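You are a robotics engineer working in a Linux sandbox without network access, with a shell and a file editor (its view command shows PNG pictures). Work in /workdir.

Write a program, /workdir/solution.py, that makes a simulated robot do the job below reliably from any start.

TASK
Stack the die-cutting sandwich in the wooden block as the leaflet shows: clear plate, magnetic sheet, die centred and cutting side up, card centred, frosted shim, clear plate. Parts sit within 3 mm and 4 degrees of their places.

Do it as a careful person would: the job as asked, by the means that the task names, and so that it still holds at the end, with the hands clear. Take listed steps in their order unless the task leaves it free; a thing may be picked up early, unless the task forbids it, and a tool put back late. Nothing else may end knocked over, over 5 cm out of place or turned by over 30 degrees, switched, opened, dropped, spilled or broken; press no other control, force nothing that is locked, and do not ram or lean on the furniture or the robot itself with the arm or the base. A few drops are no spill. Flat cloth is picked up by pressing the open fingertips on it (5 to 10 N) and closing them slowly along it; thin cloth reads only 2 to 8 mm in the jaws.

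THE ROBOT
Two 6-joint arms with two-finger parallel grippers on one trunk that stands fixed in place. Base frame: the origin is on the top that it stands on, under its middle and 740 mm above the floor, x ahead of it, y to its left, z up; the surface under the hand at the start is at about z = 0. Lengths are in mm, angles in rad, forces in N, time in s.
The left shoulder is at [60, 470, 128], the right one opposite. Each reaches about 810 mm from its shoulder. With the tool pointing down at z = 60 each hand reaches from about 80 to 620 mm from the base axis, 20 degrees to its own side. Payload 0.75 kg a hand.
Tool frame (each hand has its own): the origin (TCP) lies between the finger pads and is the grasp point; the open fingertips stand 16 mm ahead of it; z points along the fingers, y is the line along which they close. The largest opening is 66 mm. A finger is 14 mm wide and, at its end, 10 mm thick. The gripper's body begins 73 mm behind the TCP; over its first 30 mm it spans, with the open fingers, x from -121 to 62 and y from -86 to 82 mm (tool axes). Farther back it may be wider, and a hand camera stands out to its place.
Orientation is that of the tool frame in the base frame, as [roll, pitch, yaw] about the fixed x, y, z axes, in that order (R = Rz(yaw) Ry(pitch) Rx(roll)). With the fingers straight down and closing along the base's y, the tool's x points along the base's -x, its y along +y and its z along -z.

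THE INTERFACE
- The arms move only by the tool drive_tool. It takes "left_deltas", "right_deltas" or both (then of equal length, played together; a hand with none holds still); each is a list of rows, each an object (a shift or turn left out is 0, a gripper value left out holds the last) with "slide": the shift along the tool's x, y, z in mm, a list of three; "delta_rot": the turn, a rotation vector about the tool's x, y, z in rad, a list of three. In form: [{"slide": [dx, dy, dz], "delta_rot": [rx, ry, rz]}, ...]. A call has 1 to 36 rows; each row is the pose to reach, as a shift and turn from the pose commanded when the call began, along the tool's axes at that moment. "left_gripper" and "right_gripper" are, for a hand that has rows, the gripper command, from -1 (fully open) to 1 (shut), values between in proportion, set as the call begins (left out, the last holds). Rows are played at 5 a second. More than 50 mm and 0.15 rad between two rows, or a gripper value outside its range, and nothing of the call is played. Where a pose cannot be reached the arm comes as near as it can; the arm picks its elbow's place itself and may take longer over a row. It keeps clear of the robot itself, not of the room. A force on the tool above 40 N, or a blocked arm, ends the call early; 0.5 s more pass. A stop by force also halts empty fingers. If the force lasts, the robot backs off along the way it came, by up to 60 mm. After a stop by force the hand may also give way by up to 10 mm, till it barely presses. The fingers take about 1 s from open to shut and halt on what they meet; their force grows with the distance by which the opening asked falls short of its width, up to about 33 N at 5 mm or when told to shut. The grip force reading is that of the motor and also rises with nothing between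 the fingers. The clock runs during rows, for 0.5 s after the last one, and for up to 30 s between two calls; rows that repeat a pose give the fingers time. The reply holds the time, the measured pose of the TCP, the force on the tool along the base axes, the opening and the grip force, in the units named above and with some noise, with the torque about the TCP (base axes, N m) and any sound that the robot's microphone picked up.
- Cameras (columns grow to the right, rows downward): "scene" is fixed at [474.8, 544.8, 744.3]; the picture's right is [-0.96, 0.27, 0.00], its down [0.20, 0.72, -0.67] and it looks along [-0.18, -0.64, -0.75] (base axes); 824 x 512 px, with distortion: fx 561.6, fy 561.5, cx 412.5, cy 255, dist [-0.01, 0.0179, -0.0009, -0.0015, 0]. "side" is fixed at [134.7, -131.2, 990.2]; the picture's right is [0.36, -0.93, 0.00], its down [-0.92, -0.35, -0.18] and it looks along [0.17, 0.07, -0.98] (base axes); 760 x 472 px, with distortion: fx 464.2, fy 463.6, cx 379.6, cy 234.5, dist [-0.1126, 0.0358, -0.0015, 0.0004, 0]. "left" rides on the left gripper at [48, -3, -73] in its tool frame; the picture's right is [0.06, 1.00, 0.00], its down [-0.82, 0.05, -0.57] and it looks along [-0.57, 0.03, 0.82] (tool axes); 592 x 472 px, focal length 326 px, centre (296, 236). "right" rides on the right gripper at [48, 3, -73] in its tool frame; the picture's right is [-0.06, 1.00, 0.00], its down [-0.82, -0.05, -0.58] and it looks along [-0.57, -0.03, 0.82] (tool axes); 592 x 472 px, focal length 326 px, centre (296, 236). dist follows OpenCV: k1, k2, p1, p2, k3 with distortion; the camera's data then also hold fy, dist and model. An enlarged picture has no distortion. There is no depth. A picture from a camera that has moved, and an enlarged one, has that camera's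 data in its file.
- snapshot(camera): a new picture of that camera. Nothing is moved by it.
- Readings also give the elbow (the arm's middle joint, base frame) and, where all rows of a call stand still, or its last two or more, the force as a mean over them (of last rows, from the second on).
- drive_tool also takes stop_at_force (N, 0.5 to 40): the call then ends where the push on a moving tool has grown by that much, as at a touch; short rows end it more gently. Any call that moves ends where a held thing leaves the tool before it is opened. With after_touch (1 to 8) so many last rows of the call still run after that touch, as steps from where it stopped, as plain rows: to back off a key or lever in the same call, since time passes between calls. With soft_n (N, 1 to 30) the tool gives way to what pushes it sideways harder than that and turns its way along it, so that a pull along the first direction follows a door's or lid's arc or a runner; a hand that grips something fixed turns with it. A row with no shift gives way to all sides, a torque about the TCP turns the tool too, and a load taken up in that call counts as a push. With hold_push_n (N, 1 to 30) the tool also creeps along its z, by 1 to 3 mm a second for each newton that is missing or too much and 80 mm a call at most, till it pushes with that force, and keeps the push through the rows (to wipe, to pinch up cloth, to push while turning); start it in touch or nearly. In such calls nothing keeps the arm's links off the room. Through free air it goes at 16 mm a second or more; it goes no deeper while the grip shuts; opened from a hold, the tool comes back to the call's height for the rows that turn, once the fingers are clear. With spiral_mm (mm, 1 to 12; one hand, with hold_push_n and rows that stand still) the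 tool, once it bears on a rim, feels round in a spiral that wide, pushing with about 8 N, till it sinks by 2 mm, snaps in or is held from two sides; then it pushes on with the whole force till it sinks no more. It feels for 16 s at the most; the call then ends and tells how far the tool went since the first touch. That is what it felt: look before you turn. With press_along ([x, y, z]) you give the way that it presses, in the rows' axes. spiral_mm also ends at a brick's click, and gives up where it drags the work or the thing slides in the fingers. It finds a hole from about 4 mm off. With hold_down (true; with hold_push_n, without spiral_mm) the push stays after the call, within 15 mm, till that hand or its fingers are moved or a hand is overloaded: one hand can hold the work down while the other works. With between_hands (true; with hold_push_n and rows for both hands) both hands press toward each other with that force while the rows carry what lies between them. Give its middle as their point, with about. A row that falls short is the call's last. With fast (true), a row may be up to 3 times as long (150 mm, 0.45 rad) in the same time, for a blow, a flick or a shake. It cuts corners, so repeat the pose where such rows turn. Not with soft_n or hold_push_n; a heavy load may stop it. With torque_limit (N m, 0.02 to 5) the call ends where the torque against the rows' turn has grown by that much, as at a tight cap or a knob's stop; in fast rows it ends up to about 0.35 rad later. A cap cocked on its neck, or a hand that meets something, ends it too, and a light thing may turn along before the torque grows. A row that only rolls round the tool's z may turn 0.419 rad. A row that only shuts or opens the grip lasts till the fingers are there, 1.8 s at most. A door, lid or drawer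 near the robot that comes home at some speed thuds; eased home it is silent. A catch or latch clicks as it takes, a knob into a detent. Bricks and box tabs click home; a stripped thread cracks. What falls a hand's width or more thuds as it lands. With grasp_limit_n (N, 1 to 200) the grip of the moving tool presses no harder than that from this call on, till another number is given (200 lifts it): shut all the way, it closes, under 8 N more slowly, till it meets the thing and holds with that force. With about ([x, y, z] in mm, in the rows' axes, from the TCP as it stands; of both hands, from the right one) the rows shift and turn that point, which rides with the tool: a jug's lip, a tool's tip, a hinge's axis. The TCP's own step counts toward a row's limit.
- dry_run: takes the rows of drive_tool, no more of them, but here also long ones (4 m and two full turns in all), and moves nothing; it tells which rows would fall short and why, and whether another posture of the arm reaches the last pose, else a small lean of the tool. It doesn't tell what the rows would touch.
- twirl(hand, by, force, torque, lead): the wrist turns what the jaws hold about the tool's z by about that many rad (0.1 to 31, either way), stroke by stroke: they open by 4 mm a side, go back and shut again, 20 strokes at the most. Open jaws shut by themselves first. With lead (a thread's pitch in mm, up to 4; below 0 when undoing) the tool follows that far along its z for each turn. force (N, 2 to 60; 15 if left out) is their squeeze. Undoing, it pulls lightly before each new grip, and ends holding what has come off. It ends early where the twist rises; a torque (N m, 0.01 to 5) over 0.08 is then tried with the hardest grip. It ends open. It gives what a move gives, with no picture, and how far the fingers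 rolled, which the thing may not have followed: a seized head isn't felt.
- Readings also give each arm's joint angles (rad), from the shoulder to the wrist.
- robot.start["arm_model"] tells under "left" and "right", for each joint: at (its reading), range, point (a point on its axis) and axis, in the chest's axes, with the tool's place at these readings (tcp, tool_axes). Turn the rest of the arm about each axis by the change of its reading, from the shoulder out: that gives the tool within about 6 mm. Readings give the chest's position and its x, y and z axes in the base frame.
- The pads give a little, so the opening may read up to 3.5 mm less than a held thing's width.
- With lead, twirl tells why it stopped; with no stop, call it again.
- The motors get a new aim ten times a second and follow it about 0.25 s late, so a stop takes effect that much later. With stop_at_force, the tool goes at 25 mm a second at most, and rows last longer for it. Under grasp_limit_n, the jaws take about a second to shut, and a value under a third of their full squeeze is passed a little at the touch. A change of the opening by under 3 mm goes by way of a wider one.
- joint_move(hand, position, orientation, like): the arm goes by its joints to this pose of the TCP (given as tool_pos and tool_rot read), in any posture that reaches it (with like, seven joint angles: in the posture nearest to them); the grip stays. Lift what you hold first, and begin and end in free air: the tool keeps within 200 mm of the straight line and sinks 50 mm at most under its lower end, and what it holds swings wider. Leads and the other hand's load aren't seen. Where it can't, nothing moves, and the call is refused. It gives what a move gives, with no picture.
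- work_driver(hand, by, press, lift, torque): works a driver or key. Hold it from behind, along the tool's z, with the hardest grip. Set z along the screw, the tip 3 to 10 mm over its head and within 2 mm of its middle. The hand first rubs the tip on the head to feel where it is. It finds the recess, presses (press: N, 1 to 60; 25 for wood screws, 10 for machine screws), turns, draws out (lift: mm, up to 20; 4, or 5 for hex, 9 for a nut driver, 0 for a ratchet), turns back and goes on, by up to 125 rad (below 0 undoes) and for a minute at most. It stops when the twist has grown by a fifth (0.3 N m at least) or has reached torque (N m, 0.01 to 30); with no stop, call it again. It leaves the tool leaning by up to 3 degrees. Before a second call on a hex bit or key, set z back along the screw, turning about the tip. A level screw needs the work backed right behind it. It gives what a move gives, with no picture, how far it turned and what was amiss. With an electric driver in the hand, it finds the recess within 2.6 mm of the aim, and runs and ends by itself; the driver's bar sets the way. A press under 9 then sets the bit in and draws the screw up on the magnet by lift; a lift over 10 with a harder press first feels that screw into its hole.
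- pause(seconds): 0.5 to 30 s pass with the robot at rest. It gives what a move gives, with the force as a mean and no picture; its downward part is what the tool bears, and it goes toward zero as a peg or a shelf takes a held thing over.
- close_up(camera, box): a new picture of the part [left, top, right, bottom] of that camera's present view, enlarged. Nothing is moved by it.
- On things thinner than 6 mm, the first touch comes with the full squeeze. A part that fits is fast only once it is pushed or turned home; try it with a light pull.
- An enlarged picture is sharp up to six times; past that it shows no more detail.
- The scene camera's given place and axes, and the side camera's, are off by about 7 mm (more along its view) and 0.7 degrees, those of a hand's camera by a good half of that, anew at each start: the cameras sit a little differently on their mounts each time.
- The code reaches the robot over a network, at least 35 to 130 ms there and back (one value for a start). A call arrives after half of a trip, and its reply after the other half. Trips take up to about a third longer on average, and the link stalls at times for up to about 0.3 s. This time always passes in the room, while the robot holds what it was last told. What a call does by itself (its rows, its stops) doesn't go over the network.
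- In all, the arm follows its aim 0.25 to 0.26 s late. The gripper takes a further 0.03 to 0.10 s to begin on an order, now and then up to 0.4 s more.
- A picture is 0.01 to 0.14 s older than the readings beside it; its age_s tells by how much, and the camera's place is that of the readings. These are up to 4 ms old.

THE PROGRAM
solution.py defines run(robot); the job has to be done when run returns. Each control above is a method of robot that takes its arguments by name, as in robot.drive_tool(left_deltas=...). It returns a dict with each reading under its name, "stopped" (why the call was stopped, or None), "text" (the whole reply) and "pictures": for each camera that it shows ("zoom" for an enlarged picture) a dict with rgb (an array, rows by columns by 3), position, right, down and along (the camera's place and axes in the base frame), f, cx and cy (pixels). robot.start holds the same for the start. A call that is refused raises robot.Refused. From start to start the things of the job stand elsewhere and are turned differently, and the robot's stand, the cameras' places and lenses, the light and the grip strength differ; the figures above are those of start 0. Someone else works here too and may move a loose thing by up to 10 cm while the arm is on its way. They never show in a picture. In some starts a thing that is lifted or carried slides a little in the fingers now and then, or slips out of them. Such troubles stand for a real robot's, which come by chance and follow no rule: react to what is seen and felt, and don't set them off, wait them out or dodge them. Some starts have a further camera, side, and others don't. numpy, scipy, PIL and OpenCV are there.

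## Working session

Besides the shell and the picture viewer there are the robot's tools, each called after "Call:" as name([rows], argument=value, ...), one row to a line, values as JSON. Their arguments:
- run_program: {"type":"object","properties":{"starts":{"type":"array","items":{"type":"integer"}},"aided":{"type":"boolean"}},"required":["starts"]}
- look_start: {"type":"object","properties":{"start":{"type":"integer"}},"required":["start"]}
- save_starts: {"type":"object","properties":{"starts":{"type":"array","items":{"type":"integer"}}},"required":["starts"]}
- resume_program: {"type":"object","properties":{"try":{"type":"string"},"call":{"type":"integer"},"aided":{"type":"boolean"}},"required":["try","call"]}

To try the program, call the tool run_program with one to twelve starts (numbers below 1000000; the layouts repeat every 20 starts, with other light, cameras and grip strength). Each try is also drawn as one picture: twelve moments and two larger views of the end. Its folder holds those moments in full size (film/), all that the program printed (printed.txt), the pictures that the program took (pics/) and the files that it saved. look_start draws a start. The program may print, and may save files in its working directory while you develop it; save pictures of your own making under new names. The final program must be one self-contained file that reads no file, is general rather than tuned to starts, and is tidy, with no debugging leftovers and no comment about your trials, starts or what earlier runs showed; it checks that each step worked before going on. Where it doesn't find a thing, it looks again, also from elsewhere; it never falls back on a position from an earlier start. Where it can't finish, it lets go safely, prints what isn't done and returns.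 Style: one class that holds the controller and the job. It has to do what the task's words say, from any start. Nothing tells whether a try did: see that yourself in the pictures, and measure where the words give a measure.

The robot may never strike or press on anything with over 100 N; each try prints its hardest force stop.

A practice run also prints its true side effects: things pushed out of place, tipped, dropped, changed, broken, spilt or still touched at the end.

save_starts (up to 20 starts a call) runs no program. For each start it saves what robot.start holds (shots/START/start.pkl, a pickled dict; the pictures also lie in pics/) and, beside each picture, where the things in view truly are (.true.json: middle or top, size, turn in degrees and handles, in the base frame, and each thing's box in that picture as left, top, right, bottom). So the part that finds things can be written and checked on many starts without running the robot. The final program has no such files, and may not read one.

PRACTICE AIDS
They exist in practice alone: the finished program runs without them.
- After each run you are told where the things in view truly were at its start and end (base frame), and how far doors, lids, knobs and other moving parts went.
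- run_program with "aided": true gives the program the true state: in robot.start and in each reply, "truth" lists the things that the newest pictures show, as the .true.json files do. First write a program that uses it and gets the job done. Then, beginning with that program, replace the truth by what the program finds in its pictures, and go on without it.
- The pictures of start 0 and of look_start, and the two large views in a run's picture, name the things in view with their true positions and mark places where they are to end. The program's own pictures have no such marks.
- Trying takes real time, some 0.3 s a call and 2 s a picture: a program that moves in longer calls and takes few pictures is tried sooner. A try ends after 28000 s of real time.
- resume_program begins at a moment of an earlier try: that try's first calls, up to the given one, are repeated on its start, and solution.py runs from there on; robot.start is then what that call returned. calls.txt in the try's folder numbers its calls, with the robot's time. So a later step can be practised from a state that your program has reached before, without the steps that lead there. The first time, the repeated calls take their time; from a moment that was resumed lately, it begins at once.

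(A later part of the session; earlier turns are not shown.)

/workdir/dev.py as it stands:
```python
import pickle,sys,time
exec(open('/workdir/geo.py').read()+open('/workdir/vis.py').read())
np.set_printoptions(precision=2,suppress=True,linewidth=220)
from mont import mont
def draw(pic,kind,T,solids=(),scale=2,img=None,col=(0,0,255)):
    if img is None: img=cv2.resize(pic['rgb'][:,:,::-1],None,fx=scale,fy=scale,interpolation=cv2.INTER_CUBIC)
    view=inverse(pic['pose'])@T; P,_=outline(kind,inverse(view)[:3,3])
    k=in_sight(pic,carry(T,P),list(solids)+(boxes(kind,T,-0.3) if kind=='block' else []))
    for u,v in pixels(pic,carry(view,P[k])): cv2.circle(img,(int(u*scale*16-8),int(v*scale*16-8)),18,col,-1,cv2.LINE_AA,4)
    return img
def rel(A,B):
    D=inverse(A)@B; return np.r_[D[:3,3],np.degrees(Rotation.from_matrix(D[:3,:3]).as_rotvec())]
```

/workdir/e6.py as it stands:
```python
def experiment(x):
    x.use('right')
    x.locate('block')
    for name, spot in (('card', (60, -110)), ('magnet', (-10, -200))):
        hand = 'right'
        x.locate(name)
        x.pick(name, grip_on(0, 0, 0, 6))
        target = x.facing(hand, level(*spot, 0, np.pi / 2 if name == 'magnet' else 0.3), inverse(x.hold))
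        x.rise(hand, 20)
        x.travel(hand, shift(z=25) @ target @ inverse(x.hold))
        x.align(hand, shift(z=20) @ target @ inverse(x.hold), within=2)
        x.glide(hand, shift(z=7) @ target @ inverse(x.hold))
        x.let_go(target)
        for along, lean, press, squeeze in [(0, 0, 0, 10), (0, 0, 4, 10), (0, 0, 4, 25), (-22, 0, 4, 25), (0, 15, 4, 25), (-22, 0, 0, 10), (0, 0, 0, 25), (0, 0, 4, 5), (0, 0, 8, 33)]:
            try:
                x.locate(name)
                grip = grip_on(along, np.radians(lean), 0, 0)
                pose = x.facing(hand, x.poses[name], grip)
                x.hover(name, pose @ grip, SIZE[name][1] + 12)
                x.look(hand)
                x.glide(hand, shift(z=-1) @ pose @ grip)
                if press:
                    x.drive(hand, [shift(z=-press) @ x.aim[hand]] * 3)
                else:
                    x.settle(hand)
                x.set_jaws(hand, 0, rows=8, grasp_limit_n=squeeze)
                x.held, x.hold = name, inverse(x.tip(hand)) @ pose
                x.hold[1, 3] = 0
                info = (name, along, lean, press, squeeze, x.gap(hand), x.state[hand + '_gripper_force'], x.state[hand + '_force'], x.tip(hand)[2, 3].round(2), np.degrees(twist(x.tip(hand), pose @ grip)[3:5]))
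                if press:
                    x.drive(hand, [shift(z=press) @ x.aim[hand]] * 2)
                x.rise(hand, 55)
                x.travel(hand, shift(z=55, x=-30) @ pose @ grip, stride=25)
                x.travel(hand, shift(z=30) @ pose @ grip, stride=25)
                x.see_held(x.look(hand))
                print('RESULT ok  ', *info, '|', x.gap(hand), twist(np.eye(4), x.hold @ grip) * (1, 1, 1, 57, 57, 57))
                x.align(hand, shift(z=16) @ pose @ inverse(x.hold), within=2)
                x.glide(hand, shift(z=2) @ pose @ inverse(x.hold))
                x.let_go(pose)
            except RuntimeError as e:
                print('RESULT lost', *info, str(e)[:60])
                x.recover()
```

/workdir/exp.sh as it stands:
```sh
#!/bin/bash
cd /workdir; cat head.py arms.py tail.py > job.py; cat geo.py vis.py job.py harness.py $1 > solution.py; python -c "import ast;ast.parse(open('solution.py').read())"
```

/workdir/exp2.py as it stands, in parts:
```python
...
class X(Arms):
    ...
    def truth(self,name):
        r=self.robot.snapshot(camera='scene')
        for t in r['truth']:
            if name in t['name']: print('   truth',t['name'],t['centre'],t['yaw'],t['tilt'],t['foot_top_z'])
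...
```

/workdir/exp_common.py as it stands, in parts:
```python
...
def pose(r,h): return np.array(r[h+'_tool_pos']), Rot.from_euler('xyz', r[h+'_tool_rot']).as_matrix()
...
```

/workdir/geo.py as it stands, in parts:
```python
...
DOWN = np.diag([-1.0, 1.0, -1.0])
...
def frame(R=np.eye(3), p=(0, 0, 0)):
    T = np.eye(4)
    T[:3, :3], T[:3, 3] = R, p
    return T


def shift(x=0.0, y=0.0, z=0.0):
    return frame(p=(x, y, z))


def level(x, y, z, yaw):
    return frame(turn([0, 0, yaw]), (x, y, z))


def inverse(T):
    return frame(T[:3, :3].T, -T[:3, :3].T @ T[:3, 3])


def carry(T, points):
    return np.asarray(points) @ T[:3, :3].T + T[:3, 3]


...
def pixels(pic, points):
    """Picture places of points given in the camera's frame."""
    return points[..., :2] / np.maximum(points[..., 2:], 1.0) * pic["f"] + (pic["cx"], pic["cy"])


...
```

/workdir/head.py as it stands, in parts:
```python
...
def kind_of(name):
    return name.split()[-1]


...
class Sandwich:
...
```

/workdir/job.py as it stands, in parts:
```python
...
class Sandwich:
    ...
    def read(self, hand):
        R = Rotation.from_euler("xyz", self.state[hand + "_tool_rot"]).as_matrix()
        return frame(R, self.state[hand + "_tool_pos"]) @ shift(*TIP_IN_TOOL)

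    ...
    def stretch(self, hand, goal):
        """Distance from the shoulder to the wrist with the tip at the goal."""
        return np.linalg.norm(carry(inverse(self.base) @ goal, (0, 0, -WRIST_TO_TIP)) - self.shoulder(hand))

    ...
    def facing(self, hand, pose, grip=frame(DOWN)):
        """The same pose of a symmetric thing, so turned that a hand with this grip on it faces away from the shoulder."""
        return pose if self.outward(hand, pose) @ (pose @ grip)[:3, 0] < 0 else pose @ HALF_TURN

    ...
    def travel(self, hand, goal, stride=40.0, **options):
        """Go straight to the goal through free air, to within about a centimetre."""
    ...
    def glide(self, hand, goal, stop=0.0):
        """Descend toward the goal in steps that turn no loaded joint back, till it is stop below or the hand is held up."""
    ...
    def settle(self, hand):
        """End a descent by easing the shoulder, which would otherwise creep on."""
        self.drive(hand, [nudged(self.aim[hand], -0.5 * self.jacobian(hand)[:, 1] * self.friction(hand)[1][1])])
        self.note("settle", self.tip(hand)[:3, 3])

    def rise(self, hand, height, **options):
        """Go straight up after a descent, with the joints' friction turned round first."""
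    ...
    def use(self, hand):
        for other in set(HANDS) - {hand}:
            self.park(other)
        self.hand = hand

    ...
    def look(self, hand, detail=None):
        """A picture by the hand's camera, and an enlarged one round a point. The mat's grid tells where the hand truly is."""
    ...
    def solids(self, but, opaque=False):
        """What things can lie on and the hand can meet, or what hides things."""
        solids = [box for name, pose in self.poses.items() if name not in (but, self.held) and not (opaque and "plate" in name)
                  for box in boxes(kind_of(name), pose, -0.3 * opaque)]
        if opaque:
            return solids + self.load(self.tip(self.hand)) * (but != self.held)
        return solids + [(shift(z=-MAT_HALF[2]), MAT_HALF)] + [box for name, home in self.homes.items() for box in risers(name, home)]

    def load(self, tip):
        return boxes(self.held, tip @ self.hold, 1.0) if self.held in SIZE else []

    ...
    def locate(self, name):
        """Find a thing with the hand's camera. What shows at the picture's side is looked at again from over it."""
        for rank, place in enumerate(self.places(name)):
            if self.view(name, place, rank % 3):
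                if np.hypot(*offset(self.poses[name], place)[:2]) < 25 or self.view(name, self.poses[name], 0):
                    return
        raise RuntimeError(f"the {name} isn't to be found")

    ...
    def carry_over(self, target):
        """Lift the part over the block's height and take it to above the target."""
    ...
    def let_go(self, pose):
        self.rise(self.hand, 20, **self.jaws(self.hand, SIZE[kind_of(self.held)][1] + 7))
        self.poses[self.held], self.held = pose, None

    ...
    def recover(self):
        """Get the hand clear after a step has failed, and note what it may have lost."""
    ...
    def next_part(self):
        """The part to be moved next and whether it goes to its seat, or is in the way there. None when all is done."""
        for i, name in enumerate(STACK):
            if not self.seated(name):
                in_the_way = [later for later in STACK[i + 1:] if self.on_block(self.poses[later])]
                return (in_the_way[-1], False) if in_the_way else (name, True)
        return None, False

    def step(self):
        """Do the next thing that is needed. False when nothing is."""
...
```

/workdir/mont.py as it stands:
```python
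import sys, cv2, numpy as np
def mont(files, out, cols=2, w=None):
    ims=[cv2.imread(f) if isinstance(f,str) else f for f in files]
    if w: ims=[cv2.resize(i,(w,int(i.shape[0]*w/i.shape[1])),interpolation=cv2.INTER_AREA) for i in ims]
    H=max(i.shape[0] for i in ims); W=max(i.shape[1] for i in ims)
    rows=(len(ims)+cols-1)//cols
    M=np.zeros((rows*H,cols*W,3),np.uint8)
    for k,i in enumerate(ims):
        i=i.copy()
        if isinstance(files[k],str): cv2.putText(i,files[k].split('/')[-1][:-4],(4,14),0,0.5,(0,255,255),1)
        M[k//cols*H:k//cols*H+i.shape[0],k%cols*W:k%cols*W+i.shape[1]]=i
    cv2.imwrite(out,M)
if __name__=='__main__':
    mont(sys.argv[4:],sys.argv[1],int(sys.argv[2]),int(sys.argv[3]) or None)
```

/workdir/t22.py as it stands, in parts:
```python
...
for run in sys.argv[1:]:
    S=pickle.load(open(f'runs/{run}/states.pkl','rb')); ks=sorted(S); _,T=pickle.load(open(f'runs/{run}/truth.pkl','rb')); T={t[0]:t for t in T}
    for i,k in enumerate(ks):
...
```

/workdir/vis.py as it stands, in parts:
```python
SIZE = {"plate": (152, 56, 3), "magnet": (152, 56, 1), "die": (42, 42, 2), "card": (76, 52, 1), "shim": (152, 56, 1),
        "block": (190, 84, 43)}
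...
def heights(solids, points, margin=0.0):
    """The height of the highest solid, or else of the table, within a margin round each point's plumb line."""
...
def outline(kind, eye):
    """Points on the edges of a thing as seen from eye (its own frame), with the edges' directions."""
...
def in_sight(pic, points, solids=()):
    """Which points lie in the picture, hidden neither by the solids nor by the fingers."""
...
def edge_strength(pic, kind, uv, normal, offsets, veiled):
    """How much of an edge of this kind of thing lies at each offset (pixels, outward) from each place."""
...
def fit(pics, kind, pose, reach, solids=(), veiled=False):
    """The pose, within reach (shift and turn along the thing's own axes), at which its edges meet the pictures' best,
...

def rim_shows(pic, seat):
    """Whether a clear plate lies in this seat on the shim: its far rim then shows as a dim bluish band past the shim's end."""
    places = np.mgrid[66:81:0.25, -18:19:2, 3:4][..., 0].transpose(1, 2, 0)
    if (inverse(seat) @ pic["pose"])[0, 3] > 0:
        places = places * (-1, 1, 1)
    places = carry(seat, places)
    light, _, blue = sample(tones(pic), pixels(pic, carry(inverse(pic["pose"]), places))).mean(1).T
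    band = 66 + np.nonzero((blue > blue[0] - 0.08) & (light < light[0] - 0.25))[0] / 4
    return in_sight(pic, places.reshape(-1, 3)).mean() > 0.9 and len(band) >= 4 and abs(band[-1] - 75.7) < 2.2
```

View /workdir/runs/029_start2/film.png

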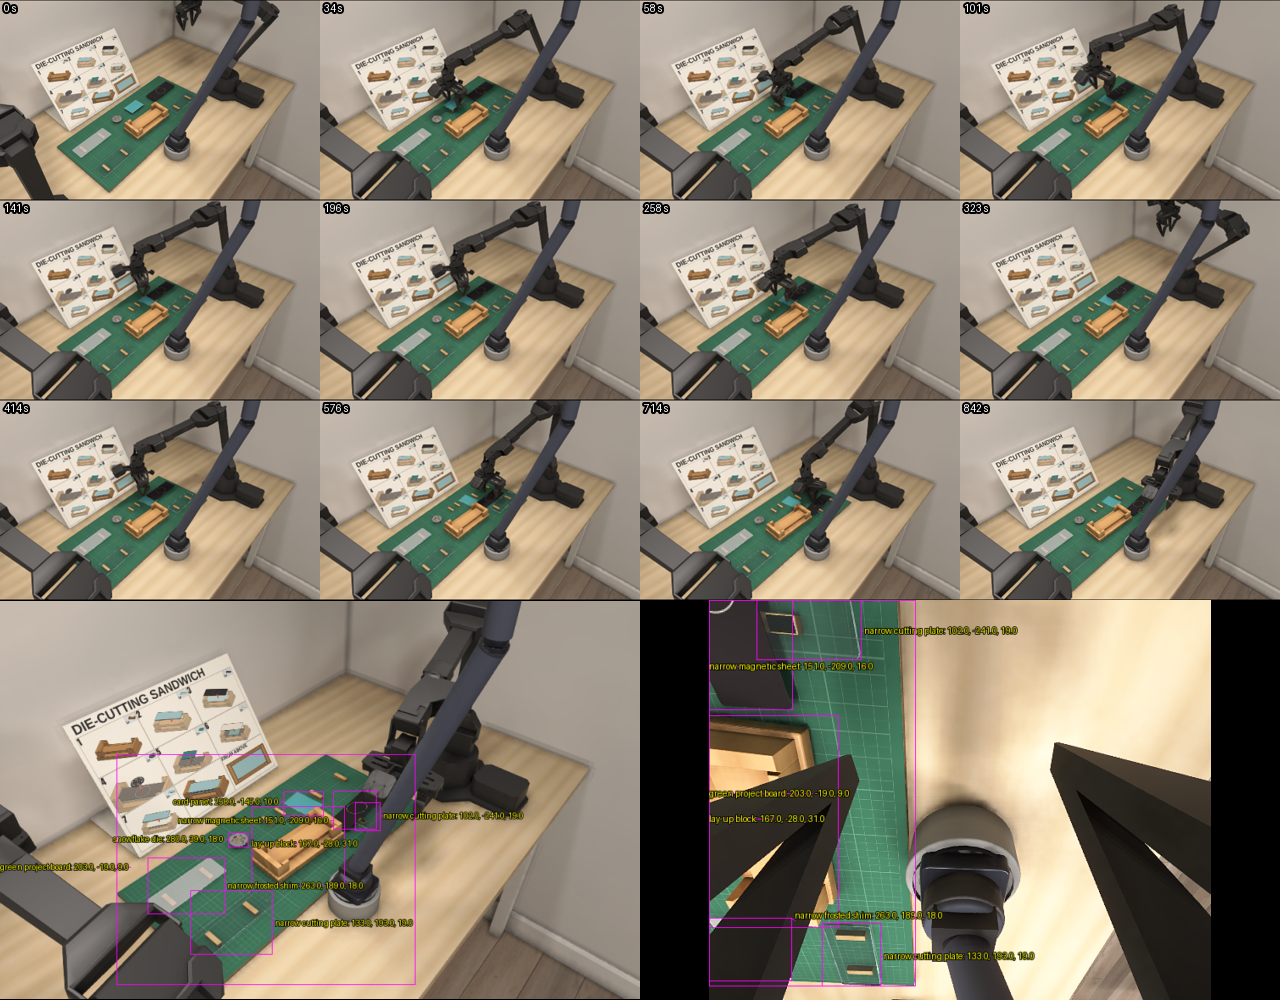

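```bash
cd /workdir && python - <<'E'
s=open('e6.py').read()
s=s.replace("for name, spot in (('card', (60, -110)), ('magnet', (-10, -200))):","for name in ('card',):")
s=s.replace("        target = x.facing(hand, level(*spot, 0, np.pi / 2 if name == 'magnet' else 0.3), inverse(x.hold))\n",
"""        solids, best = x.solids(name), []
        for u, v, a in itertools.product(range(-100, 60, 10), range(-160, 0, 10), np.radians((0, 30, 60, 90))):
            T = level(u, v, 0, a)
            for m in range(0, 60, 4):
                if heights(solids, carry(T, np.mgrid[-1:1:15j, -1:1:15j, 0:1].reshape(3, -1).T * (38 + m / 2, 26 + m, 0))).any():
                    break
            best.append((m - 0.02 * x.stretch(hand, T @ frame(DOWN)), u, v, a, m))
        _, u, v, a, m = max(best)
        print('RESULT spot', u, v, a, m)
        target = x.facing(hand, level(u, v, 0, a), inverse(x.hold))
""")
s=s.replace("        x.rise(hand, 20)\n        x.travel(hand, shift(z=25) @ target @ inverse(x.hold))\n","        x.carry_over(target)\n")
s=s.replace("            try:\n                x.locate(name)","            try:\n                info = ()\n                x.locate(name)")
s=s.replace("[(0, 0, 0, 10), (0, 0, 4, 10), (0, 0, 4, 25), (-22, 0, 4, 25), (0, 15, 4, 25), (-22, 0, 0, 10), (0, 0, 0, 25), (0, 0, 4, 5), (0, 0, 8, 33)]",
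 "[(0, 0, 0, 10), (0, 0, 0, 25), (-22, 0, 0, 10), (-22, 0, 0, 25), (0, 15, 0, 10), (0, 15, 0, 25), (-22, 0, 0, 5), (0, 0, 2, 10), (-22, 0, 2, 10), (0, 0, 0, 33)]")
s=s.replace("x.travel(hand, shift(z=55, x=-30) @ pose @ grip, stride=25)\n                x.travel(hand, shift(z=30) @ pose @ grip, stride=25)","x.travel(hand, shift(z=50) @ pose @ grip, stride=25)")
s=s.replace("                x.glide(hand, shift(z=2) @ pose @ inverse(x.hold))\n                x.let_go(pose)","                x.glide(hand, shift(z=2) @ pose @ inverse(x.hold))\n                x.settle(hand)\n                x.let_go(pose)")
s=s.replace("                x.recover()","                x.recover()\n                if 'found' in str(e):\n                    return")
open('e6.py','w').write(s)
E
./exp.sh e6.py
```

```text
(no output)
```

Call:
run_program(starts=[2,10], aided=true)

```text
start 2: the program ran to its end; ended at 177 s after 78 calls; force stops 1, the hardest at 56 N; side effects: none; picture: runs/030_start2/film.png
truly, at the start (base frame, mm): lay-up block middle [181.0, -30.0, 31.0], turned 87.0 degrees; narrow cutting plate middle [140.0, 190.0, 19.0], turned -89.0 degrees; narrow magnetic sheet middle [274.0, -229.0, 18.0], turned -89.0 degrees; snowflake die middle [292.0, 41.0, 18.0], turned -89.0 degrees; card panel middle [293.0, -64.0, 18.0], turned -89.0 degrees; narrow frosted shim middle [270.0, 191.0, 18.0], turned -89.0 degrees; narrow cutting plate middle [144.0, -230.0, 19.0], turned -89.0 degrees
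truly, at the end (base frame, mm): lay-up block middle [181.0, -30.0, 31.0], turned 87.0 degrees; narrow cutting plate middle [140.0, 190.0, 19.0], turned -89.0 degrees; narrow magnetic sheet middle [278.0, -230.0, 18.0], turned -94.0 degrees; snowflake die middle [292.0, 41.0, 18.0], turned -89.0 degrees; card panel middle [229.0, -177.0, 10.0], turned -88.0 degrees; narrow frosted shim middle [270.0, 191.0, 18.0], turned -89.0 degrees; narrow cutting plate middle [178.0, -233.0, 16.0], turned -88.0 degrees; green project board middle [217.0, -19.0, 9.0], turned -89.0 degrees
RESULT spot -10 -160 1.5707963267948966 12
RESULT lost card 0 0 0 10 0.1 19.0 [-3.8, 1.0, 15.5] 3.01 [-1.16 -0.09] the card slipped out
   !! 62 drive_tool stopped in row 16 (right hand): the force on the tool passed its limit at 56 N (the readings are from after the stop); the commanded pose is now the measured one []
RESULT lost the right arm was stopped: stopped in row 16 (right hand): t
RESULT lost the card isn't to be found

start 10: the program ran to its end; ended at 171 s after 95 calls; force stops 0; side effects: none; picture: runs/030_start10/film.png
truly, at the start (base frame, mm): lay-up block middle [225.0, 70.0, 31.0], turned -90.0 degrees; narrow cutting plate middle [195.0, 280.0, 19.0], turned -90.0 degrees; narrow magnetic sheet middle [325.0, -140.0, 18.0], turned -90.0 degrees; snowflake die middle [345.0, 130.0, 18.0], turned -90.0 degrees; card panel middle [345.0, 25.0, 18.0], turned -90.0 degrees; narrow frosted shim middle [325.0, 280.0, 18.0], turned -90.0 degrees; narrow cutting plate middle [195.0, -140.0, 19.0], turned -90.0 degrees; green project board middle [270.0, 70.0, 9.0], turned -90.0 degrees; sandwich leaflet middle [544.0, 53.0, 133.0], turned -89.0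 degrees
truly, at the end (base frame, mm): lay-up block middle [225.0, 70.0, 31.0], turned -90.0 degrees; narrow cutting plate middle [195.0, 280.0, 19.0], turned -90.0 degrees; narrow magnetic sheet middle [321.0, -139.0, 18.0], turned -95.0 degrees; snowflake die middle [345.0, 130.0, 18.0], turned -90.0 degrees; card panel middle [281.0, -89.0, 10.0], turned -88.0 degrees; narrow frosted shim middle [325.0, 280.0, 18.0], turned -90.0 degrees; narrow cutting plate middle [229.0, -140.0, 16.0], turned -88.0 degrees; green project board middle [270.0, 70.0, 9.0], turned -90.0 degrees; sandwich leaflet middle [544.0, 53.0, 133.0], turned -89.0 degrees
RESULT spot -10 -160 1.5707963267948966 12
RESULT ok   card 0 0 0 10 51.5 8.9 [1.7, 1.5, 10.5] 0.23 [-0.71 -0.02] | 51.5 [-0.42 -0.04  0.27  0.01  0.3   0.11]
RESULT lost card 0 0 0 25 0.0 0.8 [-0.8, 0.8, 10.2] 3.96 [-1.29  0.1 ] the card slipped out
RESULT lost the card isn't to be found
```

```bash
cd /workdir && grep -h "RESULT\|Error" runs/030_*/trace.txt | sed 's/  */ /g; s/\[ /[/g' | cut -c1-170
```

```text
RESULT spot -10 -160 1.5707963267948966 12
RESULT ok card 0 0 0 10 51.5 8.9 [1.7, 1.5, 10.5] 0.23 [-0.71 -0.02] | 51.5 [-0.42 -0.04 0.27 0.01 0.3 0.11]
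RESULT lost card 0 0 0 25 0.0 0.8 [-0.8, 0.8, 10.2] 3.96 [-1.29 0.1 ] the card slipped out
RESULT lost the card isn't to be found
RESULT spot -10 -160 1.5707963267948966 12
RESULT lost card 0 0 0 10 0.1 19.0 [-3.8, 1.0, 15.5] 3.01 [-1.16 -0.09] the card slipped out
RESULT lost the right arm was stopped: stopped in row 16 (right hand): t
RESULT lost the card isn't to be found
```

```bash
cd /workdir && python - <<'E'
s=open('e6.py').read()
s=s.replace("    x.locate('block')\n","    x.locate('block')\n    while x.next_part()[0] != 'die' or x.unsure:\n        x.step()\n    x.use('right')\n")
s=s.replace("range(-160, 0, 10)","range(-220, 0, 10)")
s=s.replace("                x.look(hand)\n                x.glide","                pose = fit(x.look(hand), name, pose, (4, 4, 0, 0, 0, 0.02))[0]\n                x.glide")
open('e6.py','w').write(s)
E
./exp.sh e6.py
```

```text
(no output)
```

Call:
run_program(starts=[2,10], aided=true)

```text
start 2: the program ran to its end; ended at 503 s after 389 calls; force stops 0; side effects: none; picture: runs/031_start2/film.png
truly, at the start (base frame, mm): lay-up block middle [181.0, -30.0, 31.0], turned 87.0 degrees; narrow cutting plate middle [140.0, 190.0, 19.0], turned -89.0 degrees; narrow magnetic sheet middle [274.0, -229.0, 18.0], turned -89.0 degrees; snowflake die middle [292.0, 41.0, 18.0], turned -89.0 degrees; card panel middle [293.0, -64.0, 18.0], turned -89.0 degrees; narrow frosted shim middle [270.0, 191.0, 18.0], turned -89.0 degrees; narrow cutting plate middle [144.0, -230.0, 19.0], turned -89.0 degrees
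truly, at the end (base frame, mm): lay-up block middle [182.0, -29.0, 31.0], turned 87.0 degrees; narrow cutting plate middle [141.0, 191.0, 19.0], turned -89.0 degrees; narrow magnetic sheet middle [181.0, -29.0, 39.0], turned -93.0 degrees; snowflake die middle [292.0, 42.0, 18.0], turned -89.0 degrees; card panel middle [203.0, -233.0, 10.0], turned -122.0 degrees; narrow frosted shim middle [271.0, 192.0, 18.0], turned -89.0 degrees; narrow cutting plate middle [181.0, -30.0, 37.0], turned -93.0 degrees; green project board middle [218.0, -18.0, 9.0], turned -89.0 degrees; sandwich leaflet middle [492.0, 0.0, 133.0], turned -91.0 degrees
02 -0.7  -0.02  0.29 -0.  ]
RESULT ok   card 0 15 0 25 51.2 24.7 [-1.9, -3.3, 11.7] 0.79 [-1.31  0.67] | 51.2 [ 2.27  0.04 -0.82  0.1   0.39  0.04]
RESULT lost card -22 0 0 5 64.2 3.8 [-4.6, -4.8, 22.7] -0.12 [-0.55  0.12] the card slipped out
RESULT ok   card 0 0 2 10 54.6 7.9 [-4.7, -7.3, 28.9] 0.35 [-0.4  -0.06] | 51.4 [ 1.49 -0.01  0.03  0.26  0.18  0.12]
RESULT ok   card -22 0 2 10 64.0 8.3 [-1.4, -5.6, 30.5] -0.18 [-0.63  0.22] | 51.9 [ 0.61 -0.07 -0.26  0.16  0.73  0.14]
RESULT ok   card 0 0 0 33 50.8 27.9 [0.0, -1.9, 15.5] 0.09 [-0.46 -0.02] | 50.8 [ 0.25 -0.01  0.03  0.26  0.19  0.12]

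start 10: the program ran to its end; ended at 497 s after 367 calls; force stops 0; side effects: none; picture: runs/031_start10/film.png
truly, at the start (base frame, mm): lay-up block middle [225.0, 70.0, 31.0], turned -90.0 degrees; narrow cutting plate middle [195.0, 280.0, 19.0], turned -90.0 degrees; narrow magnetic sheet middle [325.0, -140.0, 18.0], turned -90.0 degrees; snowflake die middle [345.0, 130.0, 18.0], turned -90.0 degrees; card panel middle [345.0, 25.0, 18.0], turned -90.0 degrees; narrow frosted shim middle [325.0, 280.0, 18.0], turned -90.0 degrees; narrow cutting plate middle [195.0, -140.0, 19.0], turned -90.0 degrees; green project board middle [270.0, 70.0, 9.0], turned -90.0 degrees; sandwich leaflet middle [544.0, 53.0, 133.0], turned -89.0 degrees
truly, at the end (base frame, mm): lay-up block middle [225.0, 71.0, 31.0], turned -90.0 degrees; narrow cutting plate middle [195.0, 280.0, 19.0], turned -90.0 degrees; narrow magnetic sheet middle [226.0, 71.0, 39.0], turned -90.0 degrees; snowflake die middle [345.0, 131.0, 18.0], turned -90.0 degrees; card panel middle [242.0, -129.0, 10.0], turned -144.0 degrees; narrow frosted shim middle [325.0, 281.0, 18.0], turned -90.0 degrees; narrow cutting plate middle [225.0, 70.0, 37.0], turned -90.0 degrees; green project board middle [270.0, 71.0, 9.0], turned -90.0 degrees; sandwich leaflet middle [544.0, 53.0, 133.0], turned -89.0 degrees
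   0.54  0.  ]
RESULT ok   card 0 15 0 25 50.9 22.9 [0.6, 0.4, 8.3] 0.99 [-0.63  0.39] | 50.9 [ 2.01  0.04 -0.48  0.37  0.35  0.12]
RESULT ok   card -22 0 0 5 51.7 5.6 [-2.3, -5.0, 9.3] 0.06 [-0.21 -0.02] | 51.7 [-0.21  0.12 -0.1   0.18  0.8   0.2 ]
RESULT ok   card 0 0 2 10 51.5 9.3 [-2.3, -6.0, 12.7] 0.25 [-0.24  0.08] | 51.5 [ 1.17 -0.04  0.38  0.15 -0.04  0.16]
RESULT ok   card -22 0 2 10 51.6 9.3 [-2.4, -5.4, 17.6] 0.31 [-0.26  0.1 ] | 51.3 [0.56 0.04 0.18 0.16 0.46 0.26]
RESULT ok   card 0 0 0 33 51.1 32.6 [-0.8, -1.1, 10.5] 0.41 [-0.15  0.01] | 51.1 [-0.51 -0.06  0.35  0.12  0.01  0.03]
```

```bash
cd /workdir && grep -h "RESULT\|Error" runs/031_*/trace.txt | sed 's/  */ /g; s/\[ /[/g' | cut -c1-170
```

```text
RESULT spot -10 -200 0.5235987755982988 40
RESULT ok card 0 0 0 10 51.7 9.1 [0.0, -1.9, 8.6] 0.52 [-0.5 0.24] | 51.4 [1.18 -0.01 0.43 0.31 0.48 0.19]
RESULT ok card 0 0 0 25 50.9 22.0 [0.5, 0.6, 9.6] 0.38 [-0.29 0. ] | 50.9 [0.58 -0.02 0.39 0.25 0.14 0.26]
RESULT ok card -22 0 0 10 51.6 7.6 [-1.5, -2.5, 10.4] 0.15 [-0.4 0.24] | 51.6 [-0.33 -0.02 -0. 0.21 0.7 0.2 ]
RESULT ok card -22 0 0 25 50.9 22.3 [0.8, -1.1, 8.5] 0.62 [-0.29 0.11] | 50.9 [-0.91 0.08 0.21 0.18 0.82 0.2 ]
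RESULT ok card 0 15 0 10 51.5 8.8 [-0.5, -0.2, 5.4] 1.35 [-0.35 0.56] | 51.5 [0.37 0.03 0. -0. 0.54 0. ]
RESULT ok card 0 15 0 25 50.9 22.9 [0.6, 0.4, 8.3] 0.99 [-0.63 0.39] | 50.9 [2.01 0.04 -0.48 0.37 0.35 0.12]
RESULT ok card -22 0 0 5 51.7 5.6 [-2.3, -5.0, 9.3] 0.06 [-0.21 -0.02] | 51.7 [-0.21 0.12 -0.1 0.18 0.8 0.2 ]
RESULT ok card 0 0 2 10 51.5 9.3 [-2.3, -6.0, 12.7] 0.25 [-0.24 0.08] | 51.5 [1.17 -0.04 0.38 0.15 -0.04 0.16]
RESULT ok card -22 0 2 10 51.6 9.3 [-2.4, -5.4, 17.6] 0.31 [-0.26 0.1 ] | 51.3 [0.56 0.04 0.18 0.16 0.46 0.26]
RESULT ok card 0 0 0 33 51.1 32.6 [-0.8, -1.1, 10.5] 0.41 [-0.15 0.01] | 51.1 [-0.51 -0.06 0.35 0.12 0.01 0.03]
RESULT spot -10 -210 1.0471975511965976 40
RESULT ok card 0 0 0 10 51.3 8.5 [-0.6, -2.3, 12.9] 0.05 [-0.26 -0.16] | 51.3 [0.47 -0.03 0. 0.27 0.04 0.14]
RESULT ok card 0 0 0 25 51.0 23.0 [-1.2, -3.4, 14.4] -0.12 [-0.33 -0.08] | 51.0 [0.45 -0.02 -0.02 0.23 0.11 0.22]
RESULT ok card -22 0 0 10 51.2 7.8 [-1.6, 0.6, 15.0] 0.16 [-1.01 0.43] | 51.2 [1.45 -0.03 -0.19 0.15 0.67 0.02]
RESULT ok card -22 0 0 25 51.4 25.2 [-1.9, -0.2, 14.1] -0.06 [-0.69 0.17] | 51.4 [0.48 0.02 -0.25 0.21 0.76 0.24]
RESULT ok card 0 15 0 10 51.6 7.8 [-1.8, -1.3, 11.2] 0.78 [-0.98 0.38] | 51.6 [1.72 0.02 -0.7 -0.02 0.29 -0. ]
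RESULT ok card 0 15 0 25 51.2 24.7 [-1.9, -3.3, 11.7] 0.79 [-1.31 0.67] | 51.2 [2.27 0.04 -0.82 0.1 0.39 0.04]
RESULT lost card -22 0 0 5 64.2 3.8 [-4.6, -4.8, 22.7] -0.12 [-0.55 0.12] the card slipped out
RESULT ok card 0 0 2 10 54.6 7.9 [-4.7, -7.3, 28.9] 0.35 [-0.4 -0.06] | 51.4 [1.49 -0.01 0.03 0.26 0.18 0.12]
RESULT ok card -22 0 2 10 64.0 8.3 [-1.4, -5.6, 30.5] -0.18 [-0.63 0.22] | 51.9 [0.61 -0.07 -0.26 0.16 0.73 0.14]
RESULT ok card 0 0 0 33 50.8 27.9 [0.0, -1.9, 15.5] 0.09 [-0.46 -0.02] | 50.8 [0.25 -0.01 0.03 0.26 0.19 0.12]
```

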